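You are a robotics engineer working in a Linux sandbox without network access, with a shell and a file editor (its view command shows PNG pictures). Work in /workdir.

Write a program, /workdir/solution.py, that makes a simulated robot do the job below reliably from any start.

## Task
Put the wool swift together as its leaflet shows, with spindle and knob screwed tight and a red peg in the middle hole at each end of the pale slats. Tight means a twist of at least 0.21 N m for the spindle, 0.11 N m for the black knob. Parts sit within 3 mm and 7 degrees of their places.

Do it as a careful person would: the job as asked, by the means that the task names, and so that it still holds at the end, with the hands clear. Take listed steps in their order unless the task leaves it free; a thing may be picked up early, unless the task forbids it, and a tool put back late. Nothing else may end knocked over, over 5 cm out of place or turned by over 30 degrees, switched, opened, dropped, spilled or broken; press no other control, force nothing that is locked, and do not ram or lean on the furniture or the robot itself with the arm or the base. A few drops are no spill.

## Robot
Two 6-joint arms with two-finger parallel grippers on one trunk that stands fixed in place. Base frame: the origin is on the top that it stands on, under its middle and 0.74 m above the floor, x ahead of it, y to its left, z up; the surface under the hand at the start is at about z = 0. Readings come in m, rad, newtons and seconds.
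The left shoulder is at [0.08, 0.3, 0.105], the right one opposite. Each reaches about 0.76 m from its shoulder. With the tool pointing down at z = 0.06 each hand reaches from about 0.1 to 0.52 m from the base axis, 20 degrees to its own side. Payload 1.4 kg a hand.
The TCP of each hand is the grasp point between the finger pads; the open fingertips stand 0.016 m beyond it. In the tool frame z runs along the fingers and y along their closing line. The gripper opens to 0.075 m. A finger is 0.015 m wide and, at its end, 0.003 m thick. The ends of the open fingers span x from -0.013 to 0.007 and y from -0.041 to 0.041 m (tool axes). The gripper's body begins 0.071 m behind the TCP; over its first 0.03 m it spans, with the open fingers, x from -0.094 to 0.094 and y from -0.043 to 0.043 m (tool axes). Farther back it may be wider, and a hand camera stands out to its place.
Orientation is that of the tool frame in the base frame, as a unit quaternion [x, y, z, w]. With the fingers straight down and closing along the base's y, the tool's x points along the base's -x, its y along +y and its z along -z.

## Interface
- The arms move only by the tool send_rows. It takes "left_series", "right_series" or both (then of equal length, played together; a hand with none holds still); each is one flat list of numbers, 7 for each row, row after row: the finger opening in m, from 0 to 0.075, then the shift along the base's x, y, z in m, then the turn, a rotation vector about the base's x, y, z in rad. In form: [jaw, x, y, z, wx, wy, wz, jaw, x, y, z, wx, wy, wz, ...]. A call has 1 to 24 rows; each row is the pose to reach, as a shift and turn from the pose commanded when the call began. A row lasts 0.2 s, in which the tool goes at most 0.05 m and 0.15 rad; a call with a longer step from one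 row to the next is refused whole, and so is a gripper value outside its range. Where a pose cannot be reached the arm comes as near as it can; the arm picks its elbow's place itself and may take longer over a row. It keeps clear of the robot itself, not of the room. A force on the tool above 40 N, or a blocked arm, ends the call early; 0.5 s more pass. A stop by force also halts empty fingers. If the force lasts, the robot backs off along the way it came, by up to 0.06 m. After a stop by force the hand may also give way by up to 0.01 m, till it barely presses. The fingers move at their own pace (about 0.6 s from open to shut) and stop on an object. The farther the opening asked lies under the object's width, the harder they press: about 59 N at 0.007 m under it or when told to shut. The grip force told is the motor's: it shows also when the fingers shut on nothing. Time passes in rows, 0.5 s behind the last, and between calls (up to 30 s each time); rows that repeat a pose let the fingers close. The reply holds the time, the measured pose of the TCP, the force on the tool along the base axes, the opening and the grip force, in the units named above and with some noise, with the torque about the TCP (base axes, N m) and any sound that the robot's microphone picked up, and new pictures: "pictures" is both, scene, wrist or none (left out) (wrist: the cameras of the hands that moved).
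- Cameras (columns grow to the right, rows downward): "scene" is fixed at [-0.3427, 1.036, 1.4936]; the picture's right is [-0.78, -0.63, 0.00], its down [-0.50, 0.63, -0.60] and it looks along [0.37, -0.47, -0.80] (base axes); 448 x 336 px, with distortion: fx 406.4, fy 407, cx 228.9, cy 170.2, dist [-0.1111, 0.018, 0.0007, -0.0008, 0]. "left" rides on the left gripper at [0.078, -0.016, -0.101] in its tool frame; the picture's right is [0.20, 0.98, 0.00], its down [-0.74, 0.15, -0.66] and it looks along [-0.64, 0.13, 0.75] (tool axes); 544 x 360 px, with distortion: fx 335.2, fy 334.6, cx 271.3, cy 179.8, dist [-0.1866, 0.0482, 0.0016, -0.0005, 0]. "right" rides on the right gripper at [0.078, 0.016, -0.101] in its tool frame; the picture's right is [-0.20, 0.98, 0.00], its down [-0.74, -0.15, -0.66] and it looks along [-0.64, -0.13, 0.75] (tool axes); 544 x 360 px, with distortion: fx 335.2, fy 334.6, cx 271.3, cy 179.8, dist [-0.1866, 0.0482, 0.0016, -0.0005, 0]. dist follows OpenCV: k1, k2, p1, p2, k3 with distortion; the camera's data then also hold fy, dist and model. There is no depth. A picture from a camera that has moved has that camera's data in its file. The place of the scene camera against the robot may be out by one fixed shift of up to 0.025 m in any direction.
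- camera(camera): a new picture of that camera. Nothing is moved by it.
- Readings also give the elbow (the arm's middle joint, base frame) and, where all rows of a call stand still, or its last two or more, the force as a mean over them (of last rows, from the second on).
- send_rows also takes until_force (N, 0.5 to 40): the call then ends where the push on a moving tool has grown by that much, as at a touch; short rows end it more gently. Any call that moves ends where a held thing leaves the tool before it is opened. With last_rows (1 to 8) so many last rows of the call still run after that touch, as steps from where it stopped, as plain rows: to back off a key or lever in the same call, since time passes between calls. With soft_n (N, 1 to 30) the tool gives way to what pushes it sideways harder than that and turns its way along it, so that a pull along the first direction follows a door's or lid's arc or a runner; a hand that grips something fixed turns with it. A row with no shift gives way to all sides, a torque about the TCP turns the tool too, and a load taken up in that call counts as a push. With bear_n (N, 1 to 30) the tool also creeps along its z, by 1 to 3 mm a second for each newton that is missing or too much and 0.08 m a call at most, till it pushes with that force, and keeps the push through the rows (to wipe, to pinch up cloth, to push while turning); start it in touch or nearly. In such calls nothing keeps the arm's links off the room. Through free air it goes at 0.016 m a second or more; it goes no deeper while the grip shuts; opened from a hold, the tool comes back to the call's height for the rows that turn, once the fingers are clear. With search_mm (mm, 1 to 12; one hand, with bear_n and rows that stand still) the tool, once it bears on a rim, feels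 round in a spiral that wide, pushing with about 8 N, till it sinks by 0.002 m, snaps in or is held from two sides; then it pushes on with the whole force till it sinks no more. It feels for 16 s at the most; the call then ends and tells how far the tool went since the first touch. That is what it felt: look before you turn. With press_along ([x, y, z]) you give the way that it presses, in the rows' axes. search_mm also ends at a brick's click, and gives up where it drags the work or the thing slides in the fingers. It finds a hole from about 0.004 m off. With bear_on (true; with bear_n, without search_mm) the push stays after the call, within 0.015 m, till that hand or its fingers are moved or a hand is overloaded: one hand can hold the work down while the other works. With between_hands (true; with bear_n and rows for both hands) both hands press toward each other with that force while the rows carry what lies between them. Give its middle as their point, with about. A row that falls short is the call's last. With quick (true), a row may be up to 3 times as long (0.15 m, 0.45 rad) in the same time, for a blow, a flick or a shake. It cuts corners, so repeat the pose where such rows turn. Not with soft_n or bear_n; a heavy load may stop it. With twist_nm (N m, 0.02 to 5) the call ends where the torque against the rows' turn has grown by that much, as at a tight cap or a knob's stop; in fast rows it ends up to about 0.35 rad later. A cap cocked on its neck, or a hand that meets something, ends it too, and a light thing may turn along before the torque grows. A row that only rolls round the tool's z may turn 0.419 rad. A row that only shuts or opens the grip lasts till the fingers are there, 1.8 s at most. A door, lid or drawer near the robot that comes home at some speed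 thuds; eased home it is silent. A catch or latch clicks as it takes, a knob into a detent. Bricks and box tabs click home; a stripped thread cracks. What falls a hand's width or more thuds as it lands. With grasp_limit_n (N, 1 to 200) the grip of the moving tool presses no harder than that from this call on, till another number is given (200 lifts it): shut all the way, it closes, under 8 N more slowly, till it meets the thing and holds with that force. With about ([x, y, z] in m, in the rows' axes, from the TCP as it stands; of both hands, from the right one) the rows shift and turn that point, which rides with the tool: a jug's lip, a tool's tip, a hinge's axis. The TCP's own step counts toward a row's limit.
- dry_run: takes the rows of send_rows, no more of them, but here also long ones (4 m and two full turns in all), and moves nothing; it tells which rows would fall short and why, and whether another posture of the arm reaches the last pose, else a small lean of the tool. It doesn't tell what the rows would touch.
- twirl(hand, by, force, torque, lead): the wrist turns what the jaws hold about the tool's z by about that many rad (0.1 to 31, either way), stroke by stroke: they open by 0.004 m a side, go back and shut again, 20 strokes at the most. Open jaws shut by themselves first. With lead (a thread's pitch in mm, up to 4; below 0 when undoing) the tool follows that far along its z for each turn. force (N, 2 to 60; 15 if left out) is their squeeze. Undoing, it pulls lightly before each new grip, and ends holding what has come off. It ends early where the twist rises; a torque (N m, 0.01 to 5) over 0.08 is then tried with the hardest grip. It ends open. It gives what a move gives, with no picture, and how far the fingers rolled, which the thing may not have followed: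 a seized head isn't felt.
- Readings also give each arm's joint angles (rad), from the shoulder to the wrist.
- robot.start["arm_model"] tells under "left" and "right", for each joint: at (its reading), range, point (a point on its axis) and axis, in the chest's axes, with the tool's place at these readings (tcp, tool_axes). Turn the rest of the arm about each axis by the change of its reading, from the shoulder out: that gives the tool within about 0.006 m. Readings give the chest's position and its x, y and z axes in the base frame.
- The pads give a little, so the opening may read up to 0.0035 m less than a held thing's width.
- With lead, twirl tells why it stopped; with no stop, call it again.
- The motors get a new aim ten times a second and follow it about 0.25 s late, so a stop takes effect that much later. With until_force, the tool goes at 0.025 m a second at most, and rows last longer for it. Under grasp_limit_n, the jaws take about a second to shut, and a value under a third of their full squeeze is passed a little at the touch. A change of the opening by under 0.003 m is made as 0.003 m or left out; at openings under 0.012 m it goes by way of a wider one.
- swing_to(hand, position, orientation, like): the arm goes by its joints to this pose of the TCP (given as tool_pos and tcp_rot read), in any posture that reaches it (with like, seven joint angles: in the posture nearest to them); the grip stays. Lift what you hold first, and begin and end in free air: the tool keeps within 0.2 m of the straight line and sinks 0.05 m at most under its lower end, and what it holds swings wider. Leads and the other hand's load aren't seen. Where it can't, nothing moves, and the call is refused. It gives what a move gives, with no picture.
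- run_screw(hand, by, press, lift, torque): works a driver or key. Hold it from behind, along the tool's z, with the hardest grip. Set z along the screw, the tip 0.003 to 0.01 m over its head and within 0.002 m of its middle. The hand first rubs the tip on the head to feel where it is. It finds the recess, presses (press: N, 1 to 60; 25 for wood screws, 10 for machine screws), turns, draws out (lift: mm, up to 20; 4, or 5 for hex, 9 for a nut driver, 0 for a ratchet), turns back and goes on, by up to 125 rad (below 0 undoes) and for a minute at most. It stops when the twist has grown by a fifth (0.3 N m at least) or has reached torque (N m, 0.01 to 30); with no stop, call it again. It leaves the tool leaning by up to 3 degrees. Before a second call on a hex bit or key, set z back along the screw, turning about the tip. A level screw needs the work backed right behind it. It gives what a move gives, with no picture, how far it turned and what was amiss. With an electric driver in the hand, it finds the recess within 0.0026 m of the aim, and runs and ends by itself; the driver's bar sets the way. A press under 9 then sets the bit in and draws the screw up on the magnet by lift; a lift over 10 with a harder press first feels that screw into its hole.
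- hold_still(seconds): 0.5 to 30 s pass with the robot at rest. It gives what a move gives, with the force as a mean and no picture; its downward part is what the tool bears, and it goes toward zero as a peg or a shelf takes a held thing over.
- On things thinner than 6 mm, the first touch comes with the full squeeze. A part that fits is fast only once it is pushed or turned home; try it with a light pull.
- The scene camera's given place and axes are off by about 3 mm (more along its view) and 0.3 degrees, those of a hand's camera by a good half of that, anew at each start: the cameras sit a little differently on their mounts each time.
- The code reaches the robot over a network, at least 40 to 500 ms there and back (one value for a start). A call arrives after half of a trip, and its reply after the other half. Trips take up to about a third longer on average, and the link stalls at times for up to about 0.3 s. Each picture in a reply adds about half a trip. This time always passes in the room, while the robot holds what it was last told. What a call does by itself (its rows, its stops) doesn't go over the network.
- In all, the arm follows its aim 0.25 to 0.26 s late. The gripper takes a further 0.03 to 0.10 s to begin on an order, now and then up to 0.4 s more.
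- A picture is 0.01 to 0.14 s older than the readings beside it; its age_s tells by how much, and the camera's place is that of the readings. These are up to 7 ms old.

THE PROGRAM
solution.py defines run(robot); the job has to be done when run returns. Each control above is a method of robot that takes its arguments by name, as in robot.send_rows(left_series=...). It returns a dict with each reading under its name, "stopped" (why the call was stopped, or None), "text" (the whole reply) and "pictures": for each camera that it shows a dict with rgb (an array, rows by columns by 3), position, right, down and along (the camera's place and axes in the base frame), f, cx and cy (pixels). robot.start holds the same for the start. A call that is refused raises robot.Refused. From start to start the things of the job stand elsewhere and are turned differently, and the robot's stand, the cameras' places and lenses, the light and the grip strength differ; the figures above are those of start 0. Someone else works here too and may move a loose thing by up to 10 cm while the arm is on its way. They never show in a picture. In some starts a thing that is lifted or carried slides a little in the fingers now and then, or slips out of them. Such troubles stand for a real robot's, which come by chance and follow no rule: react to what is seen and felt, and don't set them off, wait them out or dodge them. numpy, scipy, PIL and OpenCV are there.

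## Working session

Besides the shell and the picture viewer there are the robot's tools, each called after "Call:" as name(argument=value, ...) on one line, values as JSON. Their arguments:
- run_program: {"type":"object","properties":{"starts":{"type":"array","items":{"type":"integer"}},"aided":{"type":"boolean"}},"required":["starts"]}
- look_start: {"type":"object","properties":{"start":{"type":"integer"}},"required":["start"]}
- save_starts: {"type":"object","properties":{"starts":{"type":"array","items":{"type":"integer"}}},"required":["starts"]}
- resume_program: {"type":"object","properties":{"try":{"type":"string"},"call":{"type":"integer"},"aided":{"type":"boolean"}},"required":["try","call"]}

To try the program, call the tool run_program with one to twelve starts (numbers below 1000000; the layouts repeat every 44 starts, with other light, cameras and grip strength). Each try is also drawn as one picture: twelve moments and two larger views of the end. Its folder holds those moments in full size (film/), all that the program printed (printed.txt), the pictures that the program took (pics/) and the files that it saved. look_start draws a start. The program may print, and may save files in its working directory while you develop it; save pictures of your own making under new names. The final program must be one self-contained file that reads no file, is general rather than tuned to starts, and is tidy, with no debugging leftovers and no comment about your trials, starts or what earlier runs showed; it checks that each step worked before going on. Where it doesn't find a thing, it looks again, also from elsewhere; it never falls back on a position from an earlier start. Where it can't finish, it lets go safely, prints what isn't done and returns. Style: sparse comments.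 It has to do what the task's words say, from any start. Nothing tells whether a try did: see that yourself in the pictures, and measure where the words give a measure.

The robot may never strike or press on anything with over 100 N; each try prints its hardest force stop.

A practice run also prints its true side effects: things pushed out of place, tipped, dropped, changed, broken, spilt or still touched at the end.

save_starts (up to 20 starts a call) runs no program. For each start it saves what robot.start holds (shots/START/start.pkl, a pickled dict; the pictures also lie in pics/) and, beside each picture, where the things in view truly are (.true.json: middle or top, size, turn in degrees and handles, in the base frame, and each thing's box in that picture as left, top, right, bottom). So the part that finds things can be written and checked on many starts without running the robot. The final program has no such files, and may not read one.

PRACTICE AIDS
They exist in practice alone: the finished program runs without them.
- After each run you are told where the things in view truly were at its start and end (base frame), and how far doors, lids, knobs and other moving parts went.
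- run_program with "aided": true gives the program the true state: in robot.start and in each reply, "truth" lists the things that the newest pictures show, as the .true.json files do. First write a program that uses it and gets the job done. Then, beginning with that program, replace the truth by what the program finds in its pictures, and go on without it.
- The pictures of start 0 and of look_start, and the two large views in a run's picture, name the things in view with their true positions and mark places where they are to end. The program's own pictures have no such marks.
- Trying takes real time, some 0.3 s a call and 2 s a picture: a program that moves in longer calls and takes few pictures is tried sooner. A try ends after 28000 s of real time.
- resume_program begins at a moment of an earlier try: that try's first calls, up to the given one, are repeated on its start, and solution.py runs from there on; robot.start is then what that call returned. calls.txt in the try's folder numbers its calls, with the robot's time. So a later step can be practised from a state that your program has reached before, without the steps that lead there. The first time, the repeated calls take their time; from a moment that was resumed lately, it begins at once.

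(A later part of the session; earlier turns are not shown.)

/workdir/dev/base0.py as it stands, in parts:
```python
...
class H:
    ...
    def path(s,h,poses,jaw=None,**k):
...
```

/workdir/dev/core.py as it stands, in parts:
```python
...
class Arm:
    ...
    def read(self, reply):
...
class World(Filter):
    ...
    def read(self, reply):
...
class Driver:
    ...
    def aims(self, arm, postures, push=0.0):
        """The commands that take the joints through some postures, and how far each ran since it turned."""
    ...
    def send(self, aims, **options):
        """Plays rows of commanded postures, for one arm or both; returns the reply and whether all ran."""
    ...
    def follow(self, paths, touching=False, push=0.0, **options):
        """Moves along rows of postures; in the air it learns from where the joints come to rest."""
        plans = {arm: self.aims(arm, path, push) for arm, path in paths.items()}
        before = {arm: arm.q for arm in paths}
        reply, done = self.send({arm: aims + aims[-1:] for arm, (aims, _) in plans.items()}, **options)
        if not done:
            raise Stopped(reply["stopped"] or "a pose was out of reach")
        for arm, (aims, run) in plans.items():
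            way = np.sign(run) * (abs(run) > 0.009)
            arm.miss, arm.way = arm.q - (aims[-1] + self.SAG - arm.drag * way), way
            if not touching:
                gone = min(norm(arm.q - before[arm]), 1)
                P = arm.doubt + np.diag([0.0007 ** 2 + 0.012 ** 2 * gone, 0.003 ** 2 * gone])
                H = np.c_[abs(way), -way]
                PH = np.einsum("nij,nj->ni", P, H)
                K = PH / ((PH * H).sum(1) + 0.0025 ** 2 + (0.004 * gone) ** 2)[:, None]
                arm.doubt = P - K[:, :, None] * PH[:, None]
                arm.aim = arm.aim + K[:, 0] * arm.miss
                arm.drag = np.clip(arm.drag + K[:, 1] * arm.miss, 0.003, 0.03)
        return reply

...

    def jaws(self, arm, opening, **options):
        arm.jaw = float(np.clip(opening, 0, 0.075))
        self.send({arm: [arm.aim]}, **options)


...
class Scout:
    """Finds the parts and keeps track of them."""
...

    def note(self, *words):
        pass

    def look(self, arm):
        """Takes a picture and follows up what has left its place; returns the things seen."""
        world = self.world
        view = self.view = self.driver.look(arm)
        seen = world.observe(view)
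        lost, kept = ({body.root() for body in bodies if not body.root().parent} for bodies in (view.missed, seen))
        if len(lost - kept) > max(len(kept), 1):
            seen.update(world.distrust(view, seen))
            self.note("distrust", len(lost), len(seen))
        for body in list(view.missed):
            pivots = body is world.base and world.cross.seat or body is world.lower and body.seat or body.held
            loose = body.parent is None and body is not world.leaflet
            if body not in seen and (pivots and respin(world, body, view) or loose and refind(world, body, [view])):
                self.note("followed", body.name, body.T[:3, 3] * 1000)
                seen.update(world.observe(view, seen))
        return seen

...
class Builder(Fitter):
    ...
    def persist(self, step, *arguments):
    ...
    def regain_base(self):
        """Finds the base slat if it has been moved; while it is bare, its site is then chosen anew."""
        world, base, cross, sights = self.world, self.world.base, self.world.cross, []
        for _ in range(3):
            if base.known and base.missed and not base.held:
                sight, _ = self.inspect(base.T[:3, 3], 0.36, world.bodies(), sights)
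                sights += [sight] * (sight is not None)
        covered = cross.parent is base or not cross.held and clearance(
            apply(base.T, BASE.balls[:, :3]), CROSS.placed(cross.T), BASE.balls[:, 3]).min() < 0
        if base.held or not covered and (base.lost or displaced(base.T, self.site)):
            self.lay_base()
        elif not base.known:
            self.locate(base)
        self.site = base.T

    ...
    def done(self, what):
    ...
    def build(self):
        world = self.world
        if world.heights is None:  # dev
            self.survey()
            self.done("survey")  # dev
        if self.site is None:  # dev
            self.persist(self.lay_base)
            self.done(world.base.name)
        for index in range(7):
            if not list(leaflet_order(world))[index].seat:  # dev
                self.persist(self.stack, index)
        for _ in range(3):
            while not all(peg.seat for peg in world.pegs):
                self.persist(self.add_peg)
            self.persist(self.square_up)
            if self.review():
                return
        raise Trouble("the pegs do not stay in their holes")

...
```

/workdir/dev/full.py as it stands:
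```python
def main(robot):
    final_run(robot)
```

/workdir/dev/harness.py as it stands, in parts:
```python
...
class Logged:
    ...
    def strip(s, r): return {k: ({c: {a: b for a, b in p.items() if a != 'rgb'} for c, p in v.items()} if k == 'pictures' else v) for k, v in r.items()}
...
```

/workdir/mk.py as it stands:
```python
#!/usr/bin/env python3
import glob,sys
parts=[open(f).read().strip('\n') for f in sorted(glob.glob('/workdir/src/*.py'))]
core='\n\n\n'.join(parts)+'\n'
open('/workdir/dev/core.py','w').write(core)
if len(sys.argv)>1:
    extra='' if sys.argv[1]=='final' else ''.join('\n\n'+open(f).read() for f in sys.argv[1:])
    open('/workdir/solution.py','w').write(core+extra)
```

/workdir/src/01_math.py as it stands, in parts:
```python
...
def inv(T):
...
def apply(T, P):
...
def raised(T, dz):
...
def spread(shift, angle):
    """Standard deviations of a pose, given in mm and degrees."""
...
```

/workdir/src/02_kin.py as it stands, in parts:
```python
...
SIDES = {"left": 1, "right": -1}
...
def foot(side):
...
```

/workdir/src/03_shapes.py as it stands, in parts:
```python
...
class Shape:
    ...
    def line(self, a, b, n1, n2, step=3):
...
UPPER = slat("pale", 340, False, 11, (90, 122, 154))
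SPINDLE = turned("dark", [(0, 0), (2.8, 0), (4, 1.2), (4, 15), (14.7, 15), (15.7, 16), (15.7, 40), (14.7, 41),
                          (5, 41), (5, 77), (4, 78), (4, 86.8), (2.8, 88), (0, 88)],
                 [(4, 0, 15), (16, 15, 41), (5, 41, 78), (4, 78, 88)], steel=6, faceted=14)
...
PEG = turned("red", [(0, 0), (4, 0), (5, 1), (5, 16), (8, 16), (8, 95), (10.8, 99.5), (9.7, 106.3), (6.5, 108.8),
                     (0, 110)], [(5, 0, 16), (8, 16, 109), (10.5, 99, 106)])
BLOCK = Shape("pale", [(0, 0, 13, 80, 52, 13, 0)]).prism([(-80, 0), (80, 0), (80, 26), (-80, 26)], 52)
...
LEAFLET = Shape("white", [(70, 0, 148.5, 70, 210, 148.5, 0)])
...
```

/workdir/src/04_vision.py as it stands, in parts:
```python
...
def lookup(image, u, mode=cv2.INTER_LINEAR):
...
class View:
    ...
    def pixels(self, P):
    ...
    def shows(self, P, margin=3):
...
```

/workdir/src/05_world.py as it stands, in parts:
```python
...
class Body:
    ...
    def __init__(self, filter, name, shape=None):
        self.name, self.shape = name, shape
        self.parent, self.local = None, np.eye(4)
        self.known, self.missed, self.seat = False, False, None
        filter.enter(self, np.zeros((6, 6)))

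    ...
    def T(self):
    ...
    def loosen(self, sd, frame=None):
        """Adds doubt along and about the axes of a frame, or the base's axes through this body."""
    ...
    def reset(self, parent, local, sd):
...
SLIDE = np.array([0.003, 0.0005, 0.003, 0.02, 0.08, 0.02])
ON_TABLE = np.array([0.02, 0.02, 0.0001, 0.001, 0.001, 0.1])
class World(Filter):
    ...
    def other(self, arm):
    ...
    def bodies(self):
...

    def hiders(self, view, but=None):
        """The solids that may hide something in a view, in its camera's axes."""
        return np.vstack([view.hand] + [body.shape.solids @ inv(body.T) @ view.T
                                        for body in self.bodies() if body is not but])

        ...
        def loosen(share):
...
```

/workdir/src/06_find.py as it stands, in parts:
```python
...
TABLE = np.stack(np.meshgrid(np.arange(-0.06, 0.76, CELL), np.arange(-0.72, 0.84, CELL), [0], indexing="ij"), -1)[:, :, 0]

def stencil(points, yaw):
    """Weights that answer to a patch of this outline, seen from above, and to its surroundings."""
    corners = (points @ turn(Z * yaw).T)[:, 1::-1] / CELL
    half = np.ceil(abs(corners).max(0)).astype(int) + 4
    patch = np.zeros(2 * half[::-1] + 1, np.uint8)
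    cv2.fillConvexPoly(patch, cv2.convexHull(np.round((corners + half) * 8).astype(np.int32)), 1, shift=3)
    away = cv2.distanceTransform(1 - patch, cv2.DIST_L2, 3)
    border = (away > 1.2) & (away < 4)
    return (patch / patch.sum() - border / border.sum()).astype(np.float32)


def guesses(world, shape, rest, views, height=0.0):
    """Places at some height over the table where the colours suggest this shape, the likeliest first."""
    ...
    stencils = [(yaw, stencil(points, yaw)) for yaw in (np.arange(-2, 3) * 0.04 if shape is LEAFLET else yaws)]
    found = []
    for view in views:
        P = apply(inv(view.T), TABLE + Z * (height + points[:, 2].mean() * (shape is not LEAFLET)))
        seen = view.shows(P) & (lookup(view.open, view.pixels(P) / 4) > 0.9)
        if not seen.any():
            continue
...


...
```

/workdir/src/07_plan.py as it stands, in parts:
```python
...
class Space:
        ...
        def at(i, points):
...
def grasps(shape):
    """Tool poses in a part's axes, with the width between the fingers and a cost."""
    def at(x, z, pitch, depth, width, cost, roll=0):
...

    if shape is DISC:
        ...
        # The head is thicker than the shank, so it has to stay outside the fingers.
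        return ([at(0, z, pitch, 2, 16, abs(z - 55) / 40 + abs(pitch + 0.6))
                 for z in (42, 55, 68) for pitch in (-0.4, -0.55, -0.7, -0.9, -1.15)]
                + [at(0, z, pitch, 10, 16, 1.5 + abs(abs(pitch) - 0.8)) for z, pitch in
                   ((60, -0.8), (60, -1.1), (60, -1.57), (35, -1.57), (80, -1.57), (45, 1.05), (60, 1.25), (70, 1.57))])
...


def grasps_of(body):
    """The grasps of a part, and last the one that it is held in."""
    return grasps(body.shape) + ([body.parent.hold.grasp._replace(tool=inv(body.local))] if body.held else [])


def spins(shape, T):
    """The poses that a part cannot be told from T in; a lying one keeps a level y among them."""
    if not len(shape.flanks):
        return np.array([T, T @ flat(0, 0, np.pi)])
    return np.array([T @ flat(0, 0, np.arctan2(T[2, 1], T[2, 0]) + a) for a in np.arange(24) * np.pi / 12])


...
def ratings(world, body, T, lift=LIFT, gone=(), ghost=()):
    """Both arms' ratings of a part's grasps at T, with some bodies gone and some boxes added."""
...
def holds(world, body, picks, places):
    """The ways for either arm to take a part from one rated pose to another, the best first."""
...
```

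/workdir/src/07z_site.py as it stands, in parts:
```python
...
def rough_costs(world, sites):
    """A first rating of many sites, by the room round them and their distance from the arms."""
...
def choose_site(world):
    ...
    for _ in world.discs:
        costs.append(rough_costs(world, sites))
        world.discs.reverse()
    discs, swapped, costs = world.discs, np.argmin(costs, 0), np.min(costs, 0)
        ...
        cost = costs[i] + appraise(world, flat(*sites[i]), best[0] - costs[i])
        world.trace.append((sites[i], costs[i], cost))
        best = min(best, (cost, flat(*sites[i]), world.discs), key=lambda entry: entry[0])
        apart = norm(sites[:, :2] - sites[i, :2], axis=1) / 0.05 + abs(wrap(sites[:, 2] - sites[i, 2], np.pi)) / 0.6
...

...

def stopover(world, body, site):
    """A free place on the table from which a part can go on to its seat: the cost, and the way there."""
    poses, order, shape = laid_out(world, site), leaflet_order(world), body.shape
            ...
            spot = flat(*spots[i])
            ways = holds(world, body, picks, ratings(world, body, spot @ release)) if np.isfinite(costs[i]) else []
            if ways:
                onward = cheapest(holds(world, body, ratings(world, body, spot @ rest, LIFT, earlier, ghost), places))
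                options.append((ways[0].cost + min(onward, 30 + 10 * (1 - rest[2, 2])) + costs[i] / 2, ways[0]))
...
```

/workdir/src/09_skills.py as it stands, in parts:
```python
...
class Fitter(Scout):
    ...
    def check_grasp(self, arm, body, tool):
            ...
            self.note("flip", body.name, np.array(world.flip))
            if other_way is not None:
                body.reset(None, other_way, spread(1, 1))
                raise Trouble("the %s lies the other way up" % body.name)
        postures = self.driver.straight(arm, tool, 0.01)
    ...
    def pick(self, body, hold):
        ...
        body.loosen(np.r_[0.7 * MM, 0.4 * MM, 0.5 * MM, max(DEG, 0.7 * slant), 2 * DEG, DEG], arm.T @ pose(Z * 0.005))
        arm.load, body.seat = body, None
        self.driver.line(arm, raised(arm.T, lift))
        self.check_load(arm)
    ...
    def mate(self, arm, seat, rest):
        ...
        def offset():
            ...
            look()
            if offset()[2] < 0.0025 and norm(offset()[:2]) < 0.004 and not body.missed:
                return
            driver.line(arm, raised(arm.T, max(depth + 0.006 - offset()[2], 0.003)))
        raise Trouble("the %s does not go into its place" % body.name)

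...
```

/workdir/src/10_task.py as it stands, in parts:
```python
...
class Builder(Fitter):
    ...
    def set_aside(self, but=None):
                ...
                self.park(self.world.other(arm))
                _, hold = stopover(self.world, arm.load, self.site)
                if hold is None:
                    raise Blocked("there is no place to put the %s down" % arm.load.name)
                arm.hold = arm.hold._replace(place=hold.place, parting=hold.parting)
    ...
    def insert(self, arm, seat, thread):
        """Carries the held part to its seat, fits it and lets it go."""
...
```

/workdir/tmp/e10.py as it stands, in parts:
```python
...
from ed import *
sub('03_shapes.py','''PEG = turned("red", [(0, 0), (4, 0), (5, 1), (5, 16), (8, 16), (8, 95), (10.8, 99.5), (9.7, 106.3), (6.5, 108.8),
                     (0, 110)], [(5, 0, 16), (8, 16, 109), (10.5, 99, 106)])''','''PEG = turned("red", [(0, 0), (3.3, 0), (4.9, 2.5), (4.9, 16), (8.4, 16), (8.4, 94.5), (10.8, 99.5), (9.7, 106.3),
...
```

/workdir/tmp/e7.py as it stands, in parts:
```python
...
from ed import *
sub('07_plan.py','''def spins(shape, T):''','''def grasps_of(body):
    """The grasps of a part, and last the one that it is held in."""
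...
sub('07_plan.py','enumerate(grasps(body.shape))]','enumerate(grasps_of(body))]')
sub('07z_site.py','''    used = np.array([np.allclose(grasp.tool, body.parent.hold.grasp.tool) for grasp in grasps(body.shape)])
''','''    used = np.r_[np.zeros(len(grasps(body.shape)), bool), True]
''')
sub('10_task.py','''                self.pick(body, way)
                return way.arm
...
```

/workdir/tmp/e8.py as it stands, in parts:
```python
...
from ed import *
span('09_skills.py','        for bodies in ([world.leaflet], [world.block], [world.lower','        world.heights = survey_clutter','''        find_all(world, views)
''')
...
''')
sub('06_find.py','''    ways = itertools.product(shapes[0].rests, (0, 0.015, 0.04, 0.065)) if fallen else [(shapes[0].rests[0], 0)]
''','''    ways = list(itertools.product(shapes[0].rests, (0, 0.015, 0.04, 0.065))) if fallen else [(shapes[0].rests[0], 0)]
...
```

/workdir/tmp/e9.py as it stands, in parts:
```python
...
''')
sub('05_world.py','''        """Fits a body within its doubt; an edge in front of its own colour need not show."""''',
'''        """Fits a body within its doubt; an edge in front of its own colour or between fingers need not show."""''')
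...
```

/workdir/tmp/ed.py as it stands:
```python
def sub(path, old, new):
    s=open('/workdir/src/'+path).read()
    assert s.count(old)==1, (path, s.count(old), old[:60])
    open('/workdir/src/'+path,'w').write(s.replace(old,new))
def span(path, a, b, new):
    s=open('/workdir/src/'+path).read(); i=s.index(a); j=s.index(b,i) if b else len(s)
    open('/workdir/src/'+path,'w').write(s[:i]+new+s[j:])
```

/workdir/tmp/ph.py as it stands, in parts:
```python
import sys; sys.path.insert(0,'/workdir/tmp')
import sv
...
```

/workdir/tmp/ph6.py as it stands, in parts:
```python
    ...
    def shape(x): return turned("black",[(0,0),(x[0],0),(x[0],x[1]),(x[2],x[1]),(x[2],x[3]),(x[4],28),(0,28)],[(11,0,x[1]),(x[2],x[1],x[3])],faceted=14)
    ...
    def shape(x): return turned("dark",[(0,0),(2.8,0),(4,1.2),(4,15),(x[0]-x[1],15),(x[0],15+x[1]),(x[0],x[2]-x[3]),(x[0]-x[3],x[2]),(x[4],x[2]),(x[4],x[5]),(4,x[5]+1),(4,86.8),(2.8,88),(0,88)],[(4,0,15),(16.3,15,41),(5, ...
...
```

```bash
cd /workdir && cat > tmp/e11.py <<'E'
import sys; sys.path.insert(0,'/workdir/tmp')
from ed import *
sub('03_shapes.py','[(5, 0, 16), (8, 16, 109), (10.5, 99, 106)]','[(5, 0, 16), (8.4, 16, 109), (10.5, 99, 106)]')
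sub('03_shapes.py','[(0, 0), (2.8, 0), (4, 1.2), (4, 15), (14.7, 15)','[(0, 0), (2.8, 0), (3.8, 1.2), (3.8, 15), (14.7, 15)')
sub('03_shapes.py','(5, 77), (4, 78), (4, 86.8)','(5, 77), (3.9, 78), (3.9, 86.8)')
sub('07_plan.py','at(0, z, pitch, 2, 16, abs','at(0, z, pitch, 2, 17, abs')
sub('07_plan.py','at(0, z, pitch, 10, 16, 1.5','at(0, z, pitch, 10, 17, 1.5')
span('07_plan.py','def grasps_of','def spins','''def grasps_of(body):
    """The grasps of a part, and last the one that it is held in, as it has become if the part has slid."""
    if not body.held:
        return grasps(body.shape)
    grasp, tool = body.parent.hold.grasp, inv(body.local)
    slid = (abs(tool - grasp.tool)[2] > (0.1, 0.1, 0.1, 0.0025)).any()
    return grasps(body.shape) + [grasp._replace(tool=tool) if slid else grasp]


''')
sub('07z_site.py','''def stopover(world, body, site):
    """A free place on the table from which a part can go on to its seat: the cost, and the way there."""''',
'''def stopover(world, body, site, height=0.0):
    """A free place on the table from which a part can go on to its seat: the cost, and the way to just over it."""''')
sub('07z_site.py','''            ways = holds(world, body, picks, ratings(world, body, spot @ release)) if np.isfinite(costs[i]) else []
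            if ways:
''','''            if np.isinf(costs[i]):
                break
            ways = holds(world, body, picks, ratings(world, body, raised(spot @ release, height)))
            if ways:
''')
sub('10_task.py','''                _, hold = stopover(self.world, arm.load, self.site)
                if hold is None:
''','''                ways = (stopover(self.world, arm.load, self.site, height)[1] for height in (0, 0.003, 0.008))
                hold = next(filter(None, ways), None)
                if hold is None:
''')
sub('07z_site.py','''        costs.append(rough_costs(world, sites))
''','''        costs.append(np.hstack([rough_costs(world, some) for some in np.array_split(sites, 6)]))
''')
sub('07z_site.py','''        world.trace.append((sites[i], costs[i], cost))
''','''        world.trace.append((sites[i], costs[i], cost))  # dev
''')
sub('06_find.py','''    found = []
    for view in views:
        P = apply(inv(view.T), TABLE + Z * (height + points[:, 2].mean() * (shape is not LEAFLET)))
        seen = view.shows(P) & (lookup(view.open, view.pixels(P) / 4) > 0.9)
''','''    found = []
    for view in views:
        P = apply(inv(view.T), TABLE + Z * (height + points[:, 2].mean() * (shape is not LEAFLET)))
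        seen = view.shows(P) & (lookup(view.open, view.pixels(P) / 4) > 0.9) & (IN_REACH | (size.max() > 0.2))
''')
sub('06_find.py','''

def stencil(''','''IN_REACH = np.min([norm(TABLE - foot(side), axis=2) for side in SIDES.values()], 0) < 0.72


def stencil(''')
sub('09_skills.py','''            if offset()[2] < 0.0025 and norm(offset()[:2]) < 0.004 and not body.missed:
                return
            driver.line(arm, raised(arm.T, max(depth + 0.006 - offset()[2], 0.003)))
''','''            if offset()[2] < 0.0025 and norm(offset()[:2]) < np.clip(depth, 0.004, 0.009) and not body.missed:
                return
            driver.line(arm, raised(arm.T, max(depth + 0.006 - offset()[2], 0.003)))
            body.loosen(SLIDE / 2, arm.T)
''')
sub('09_skills.py','''            if other_way is not None:
                body.reset(None, other_way, spread(1, 1))
''','''            if other_way is not None:
                world.reinterpret(body, other_way)
''')
sub('09_skills.py','''        arm.load, body.seat = body, None
''','''        arm.load, body.seat, body.handled = body, None, True
''')
sub('05_world.py','''        self.known, self.missed, self.seat = False, False, None
''','''        self.known, self.missed, self.handled, self.seat = False, False, False, None
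''')
sub('05_world.py','''    def hiders(self''','''    def reinterpret(self, body, other_way):
        """Takes in that a part looks upside down; an untouched slat is then rather its twin."""
        twin = next((other for other in self.bodies() if other is not body and len(other.shape.tips) == 2
                     and other.shape.colour == body.shape.colour), None)
        if twin and not (twin.handled or body.handled) and body.T[2, 2] > 0.9:
            other_way = twin.T
            twin.reset(None, body.T, ON_TABLE / 4)
        body.reset(None, other_way, ON_TABLE / 4)

    def hiders(self''')
E
python3 tmp/e11.py && ./mk.py && sed -n 1,10p src/06_find.py; cat tmp/mock.py
```

```text
# ---------------------------------------------------------------- finding things anew

CELL = 0.004
ASKEW = spread(4, 4)
TABLE = np.stack(np.meshgrid(np.arange(-0.06, 0.76, CELL), np.arange(-0.72, 0.84, CELL), [0], indexing="ij"), -1)[:, :, 0]
IN_REACH = np.min([norm(TABLE - foot(side), axis=2) for side in SIDES.values()], 0) < 0.72


def stencil(points, yaw):
    """Weights that answer to a patch of this outline, seen from above, and to its surroundings."""
from tw import *
import core,traceback
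VERB=os.environ.get('V')
class MD(Driver):
    def __init__(s,w):
        s.world=w; s.rows=0; s.low=9
        for a in w.arms: a.jaw=0.075; a.gap=0.075; a.force=a.torque=[0,0,1]
    def call(s,*a,**k): pass
    def follow(s,paths,touching=False,push=0,**k):
        for a,p in paths.items():
            s.rows+=len(p)+5; a.q=np.array(p[-1])-a.bend(np.array(p[-1]))
            if a.jaw: a.gap=a.jaw
            a.shift(0)
    def jaws(s,a,o):
        a.jaw=o; a.gap=o or (0.031 if s.screwing else a.hold.grasp.width)
class MB(Builder):
    def __init__(s,w):
        s.world=w; s.driver=MD(w); s.site=None; s.tried=[]; s.fallen=[]; s.log=[]; s.pics=0; s.driver.screwing=False
    def note(s,*a):
        if VERB and a[0] not in ('seen','sink','settle','align','entry','  turned','tighten','grip','stroke'): print('  ',*a)
        if a[0]=='TROUBLE': s.log.append('T:'+str(a[1]))
    def done(s,w): s.tried=[]
    def look(s,a): s.pics+=1; return {b:1 for b in s.world.bodies()}
    def move(s,b,h): s.log.append("relay "+b.name); super().move(b,h)
    def check_grasp(s,*a): pass
    def sink(s,a,tool,left): s.driver.line(a,tool(0)); return True
    def locate(s,b):
        s.log.append("locate "+b.name); b.missed=False
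    def watch(s,a,*r,**k):
        x=super().watch(a,*r,**k)
        if x is None: s.log.append('noview')
        return x
    def screw(s,b,seat):
        s.driver.screwing=(b,seat); s.n=0
        try: super().screw(b,seat)
        finally: s.driver.screwing=False; s.log.append(f'{s.n}strokes')
    def twist_on(s,a,axis,span,*r):
        b,seat=s.driver.screwing; left=(b.local-seat.local)[2,3]/LEAD; s.n+=1
        s.wind(a,about(axis,[-max(min(left,span),0.01)],LEAD)@a.T,0)
        return left<span
def fill(w):
    rng=np.random.default_rng(1)
    for b in [w.spindle,*w.discs,w.knob]:
        while not b.known:
            T=flat(rng.uniform(0.1,0.45),rng.uniform(-0.35,0.1),rng.uniform(0,6))@b.shape.rests[0]
            sp=Space(w,w.arms[0])
            if sp.distance(apply(T,b.shape.balls[:,:3]),sp.boxes).min()>0.03: b.reset(None,T,spread(1,1))
def restore(path):
    SH={k:v for k,v in vars(core).items() if isinstance(v,Shape)}
    class U(pickle.Unpickler):
        def persistent_load(s,p): return {'shape':SH,'class':vars(core),'robot':{'':None},'none':{'':None}}[p[0]][p[1]]
    return U(open(path,'rb')).load()[1]
_route=Space.route
def route(sp,goal,balls,rng):
    try: return _route(sp,goal,balls,rng)
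    except Blocked:
        if os.environ.get('B'):
            a=sp.arm; e=np.array([a.posture,goal]); T=a.stand@forward(a.side,e)
            print('BLOCKED',a.name,a.load and a.load.name,T[:,:3,3]*1000,T[:,2,:3],'room',sp.room(e,balls)*1000,sp.room(e,balls,False)*1000,e,a.leeway(e))
            pickle.dump((sp,goal,balls),open('tmp/blk%s.pkl'%os.environ['B'],'wb')); raise SystemExit
        raise
Space.route=route
if __name__=='__main__':
    import io,contextlib
    for s in sys.argv[1:]:
        if s.isdigit(): w=truth_world(int(s)); fill(w)
        else:
            w=restore(s).world
            for a in w.arms: a.q=rest_posture(a); a.shift(0)
        j=MB(w); t=time.time()
        try:
            with contextlib.redirect_stdout(sys.stdout if VERB or os.environ.get("B") else io.StringIO()): j.build(); j.retire()
            r='ok'
        except Trouble as e: r='FAIL '+str(e)
        except Exception: r=traceback.format_exc()[-700:]
        L=[f'{k}x{len(list(g))}' if False else k for k,g in itertools.groupby(j.log)]
        print(s,r,f'{time.time()-t:.0f}s rows {j.driver.rows} pics {j.pics}',L,flush=True)
```

```bash
cd /workdir && cat > tmp/e12.py <<'E'
import sys; sys.path.insert(0,'/workdir/tmp')
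from ed import *
sub('05_world.py','''        twin = next((other for other in self.bodies() if other is not body and len(other.shape.tips) == 2
                     and other.shape.colour == body.shape.colour), None)
        if twin and not (twin.handled or body.handled) and body.T[2, 2] > 0.9:
''','''        twin = {self.base: self.cross, self.cross: self.base, self.lower: self.upper, self.upper: self.lower}.get(body)
        if twin and twin.known and not (twin.handled or body.handled) and body.T[2, 2] > 0.9:
''')
E
python3 tmp/e12.py; ./mk.py; ls runs/027_start52 | grep -v '^[vw][0-9]\|^ck_'; for s in 7 14 29 34 47 52 66 87; do echo "== $s"; ./dbg 027_start$s "" 150 | grep -a 'tighten\|  turned\|placed spindle\|placed knob' | awk '/placed/{for(i=n-5;i<n;i++)printf "%s | ", a[i]; print ""; n=0; next} {s=sprintf("%.2f/%.2f T%.2f F%.0f",$3,$4,$5,$6); a[n++]=s}'; done
```

```text
calls.txt
dbg.txt
film
film.png
fits.pkl
log.pkl
pics
printed.txt
solution.py
== 7
0.08/0.05 T0.11 F11 | 0.38/0.35 T0.13 F12 | 0.68/0.64 T0.21 F12 | 0.98/0.90 T0.58 F12 | 1.01/0.92 T0.67 F10 | 
2.78/2.75 T0.15 F16 | 3.08/3.05 T0.26 F15 | 3.10/3.07 T0.25 F10 | 0.08/0.03 T0.44 F13 | 0.11/0.05 T0.55 F13 | 
== 14
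0.08/0.06 T0.10 F14 | 0.38/0.35 T0.12 F14 | 0.68/0.64 T0.28 F13 | 0.91/0.83 T0.57 F12 | 0.94/0.87 T0.57 F10 | 
0.08/0.06 T0.08 F14 | 0.38/0.36 T0.15 F12 | 0.68/0.64 T0.25 F12 | 0.74/0.67 T0.50 F15 | 0.77/0.69 T0.65 F13 | 
== 29
0.38/0.36 T0.09 F13 | 0.68/0.66 T0.19 F13 | 0.98/0.92 T0.51 F13 | 1.01/0.95 T0.46 F11 | 1.05/0.98 T0.52 F14 | 
3.10/3.08 T0.14 F13 | 0.08/0.06 T0.14 F13 | 0.38/0.34 T0.23 F14 | 0.46/0.39 T0.67 F14 | 0.49/0.40 T0.64 F12 | 
== 34
0.38/0.36 T0.12 F13 | 0.68/0.65 T0.20 F13 | 0.98/0.93 T0.32 F11 | 1.13/1.06 T0.57 F12 | 1.16/1.08 T0.61 F7 | 
1.58/1.57 T0.04 F11 | 1.88/1.87 T0.11 F13 | 2.18/2.15 T0.21 F15 | 2.34/2.26 T0.66 F16 | 2.37/2.28 T0.72 F9 | 
== 47
0.08/0.06 T0.16 F14 | 0.38/0.36 T0.15 F14 | 0.68/0.65 T0.23 F13 | 0.98/0.91 T0.54 F13 | 1.01/0.94 T0.54 F14 | 
2.18/2.16 T0.08 F16 | 2.48/2.45 T0.23 F17 | 2.57/2.54 T0.22 F15 | 2.69/2.63 T0.54 F15 | 2.72/2.67 T0.56 F15 | 
== 52
0.08/0.07 T0.07 F13 | 0.38/0.36 T0.13 F13 | 0.68/0.64 T0.31 F12 | 0.83/0.76 T0.53 F13 | 0.86/0.78 T0.56 F14 | 
0.38/0.36 T0.11 F13 | 0.68/0.64 T0.23 F13 | 0.75/0.71 T0.24 F11 | 0.81/0.76 T0.48 F13 | 0.84/0.77 T0.50 F15 | 
== 66
0.38/0.34 T0.12 F14 | 0.68/0.64 T0.15 F14 | 0.98/0.91 T0.44 F13 | 1.03/0.95 T0.53 F13 | 1.06/0.98 T0.59 F11 | 
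1.88/1.87 T0.10 F14 | 2.18/2.15 T0.21 F15 | 2.30/2.27 T0.22 F14 | 2.39/2.33 T0.56 F16 | 2.42/2.35 T0.57 F13 | 
== 87
0.68/0.65 T0.33 F14 | 0.81/0.76 T0.43 F13 | 0.86/0.81 T0.49 F13 | 0.90/0.84 T0.55 F14 | 0.93/0.87 T0.57 F11 | 
2.48/2.47 T0.23 F16 | 2.57/2.55 T0.24 F14 | 2.64/2.62 T0.26 F15 | 2.71/2.66 T0.53 F14 | 2.74/2.68 T0.53 F11 | 
```

```bash
cd /workdir && grep -ah '  <' runs/027_start*/dbg.txt | sed 's/^ *[0-9]* *[0-9]* *//; s/head pan, tilt: \[[^]]*\]//; s/[0-9.-]\+/N/g' | sort | uniq -c | sort -rn | head -12 | cut -c1-220; grep -ail 'crack\|strip' runs/*/dbg.txt | head; export OMP_NUM_THREADS=1; (python3 tmp/mock.py $(seq 0 2 43) > tmp/m1.txt & python3 tmp/mock.py $(seq 1 2 21) 67 $(seq 25 2 43) > tmp/m2.txt; wait) ; cat tmp/m1.txt tmp/m2.txt | cut -c1-230
```

```text
      1 < send_rows stopped in row N (left hand): the held thing left the tool; the commanded pose is now the measured one stopped in row N (left hand): the held thing left the tool; the commanded pose is now the measure
Still running in the background as job /tmp/bash_jobs.1000/46f68166e5fc (pid 10084).
```

```bash
cd /workdir && cat tmp/m1.txt tmp/m2.txt | sed "s/'//g; s/strokes/st/g; s/ rows [0-9]* pics [0-9]*//" | cut -c1-200
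```

```text
0 ok 27s [9st, noview, 13st, noview]
2 ok 34s [noview, 9st, noview, 13st, noview]
4 ok 27s [noview, 9st, 13st, noview]
6 ok 33s [9st, noview, 13st, noview]
8 ok 50s [9st, 13st, noview]
10 ok 44s [9st, noview, 13st, noview]
12 ok 41s [9st, 13st, noview]
14 ok 64s [9st, noview, 13st, noview]
16 ok 48s [relay spindle, 9st, noview, 13st, noview]
18 ok 43s [noview, 9st, 13st, noview]
20 ok 38s [noview, 9st, noview, 13st]
22 ok 34s [noview, 9st, noview, 13st, noview]
24 ok 34s [9st, noview, 13st, noview]
26 ok 52s [noview, 9st, noview, 13st, noview]
28 ok 54s [9st, noview, 13st, noview]
30 ok 55s [9st, noview, 13st, noview]
32 ok 43s [noview, 9st, noview, 13st, noview]
34 ok 62s [relay spindle, 9st, noview, 13st, noview]
36 ok 56s [noview, relay spindle, noview, 9st, noview, 13st, noview]
38 ok 42s [noview, 8st, noview, 13st, noview]
40 ok 45s [noview, 9st, 13st, noview]
42 ok 38s [noview, 9st, noview, 13st, noview]
1 ok 33s [noview, 8st, noview, 13st, noview]
3 ok 33s [noview, 9st, noview, 13st, noview]
5 ok 39s [8st, 13st, noview]
7 ok 42s [9st, noview, 13st, noview]
9 ok 47s [9st, 13st]
11 ok 50s [noview, relay spindle, noview, 9st, noview, 13st, noview]
13 ok 66s [9st, 13st, noview]
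15 ok 59s [relay spindle, 9st, noview, 13st]
17 ok 55s [9st, noview, 13st, noview]
19 ok 47s [relay spindle, 9st, noview, 13st, noview]
21 ok 134s [relay disc, noview, 9st, T:there is no free way for the left arm, noview, 13st, noview]
67 ok 51s [8st, noview, 13st, noview]
25 ok 37s [noview, 9st, noview, 13st, noview]
27 ok 25s [noview, 9st, noview, 13st, noview]
29 ok 65s [relay disc, relay spindle, 9st, noview, 13st, noview]
31 ok 62s [relay disc, 9st, noview, 13st, noview]
33 ok 40s [9st, 13st, noview]
35 ok 34s [noview, 9st, noview, 13st, noview]
37 ok 35s [noview, 9st, noview, 13st, noview]
39 ok 33s [noview, 8st, noview, 13st, noview]
41 ok 48s [noview, 9st, noview, 13st, noview]
43 ok 73s [relay spindle, T:there is no free way for the right arm, noview, 9st, noview, 13st, noview]
```

```bash
cd /workdir && cat > tmp/e13.py <<'E'
import sys; sys.path.insert(0,'/workdir/tmp')
from ed import *
span('10_task.py','        if world.heights is None:  # dev','        for _ in range(3):\n            while not all','''        self.survey()
        self.persist(self.lay_base)
        self.done(world.base.name)
        for index in range(7):
            self.persist(self.stack, index)
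''')
sub('08_motion.py','''            arm.miss, arm.way = arm.q - (aims[-1] + self.SAG - arm.drag * way), way
''','''            miss = arm.q - (aims[-1] + self.SAG - arm.drag * way)
''')
sub('08_motion.py','K[:, 0] * arm.miss','K[:, 0] * miss')
sub('08_motion.py','K[:, 1] * arm.miss','K[:, 1] * miss')
sub('08_motion.py','''    def jaws(self, arm, opening, **options):
        arm.jaw = float(np.clip(opening, 0, 0.075))
        self.send({arm: [arm.aim]}, **options)''','''    def jaws(self, arm, opening):
        arm.jaw = float(np.clip(opening, 0, 0.075))
        self.send({arm: [arm.aim]})''')
E
python3 tmp/e13.py; cat > mk.py <<'E'
#!/usr/bin/env python3
import glob,re,sys
parts=[open(f).read().strip('\n') for f in sorted(glob.glob('/workdir/src/*.py'))]
core='\n\n\n'.join(parts)+'\n'
open('/workdir/dev/core.py','w').write(core)
final=core.replace('    def note(self, *words):\n        pass\n\n','')
final=''.join(l for l in final.splitlines(True) if not l.rstrip().endswith('# dev') and not l.lstrip().startswith('self.note('))
open('/workdir/dev/final.py','w').write(final)
if len(sys.argv)>1:
    open('/workdir/solution.py','w').write(final if sys.argv[1]=='final' else core+''.join('\n\n'+open(f).read() for f in sys.argv[1:]))
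E
cat >> dev/harness.py <<'E'
_survey = Scout.survey
def survey(self):
    _survey(self); self.done('survey')
Scout.survey = survey
E
./mk.py dev/harness.py dev/full.py; python3 -m py_compile dev/final.py solution.py; python3 -m pyflakes dev/final.py; grep -n 'note\|dev\b' dev/final.py; awk 'length>120{print FILENAME":"FNR": "length}' dev/final.py | wc -l; wc -l dev/final.py; grep -n 'arm.miss\|arm.way' -r dev/harness.py tmp/mock.py
```

```text
7
2529 dev/final.py
python3.13: No module named pyflakes
```

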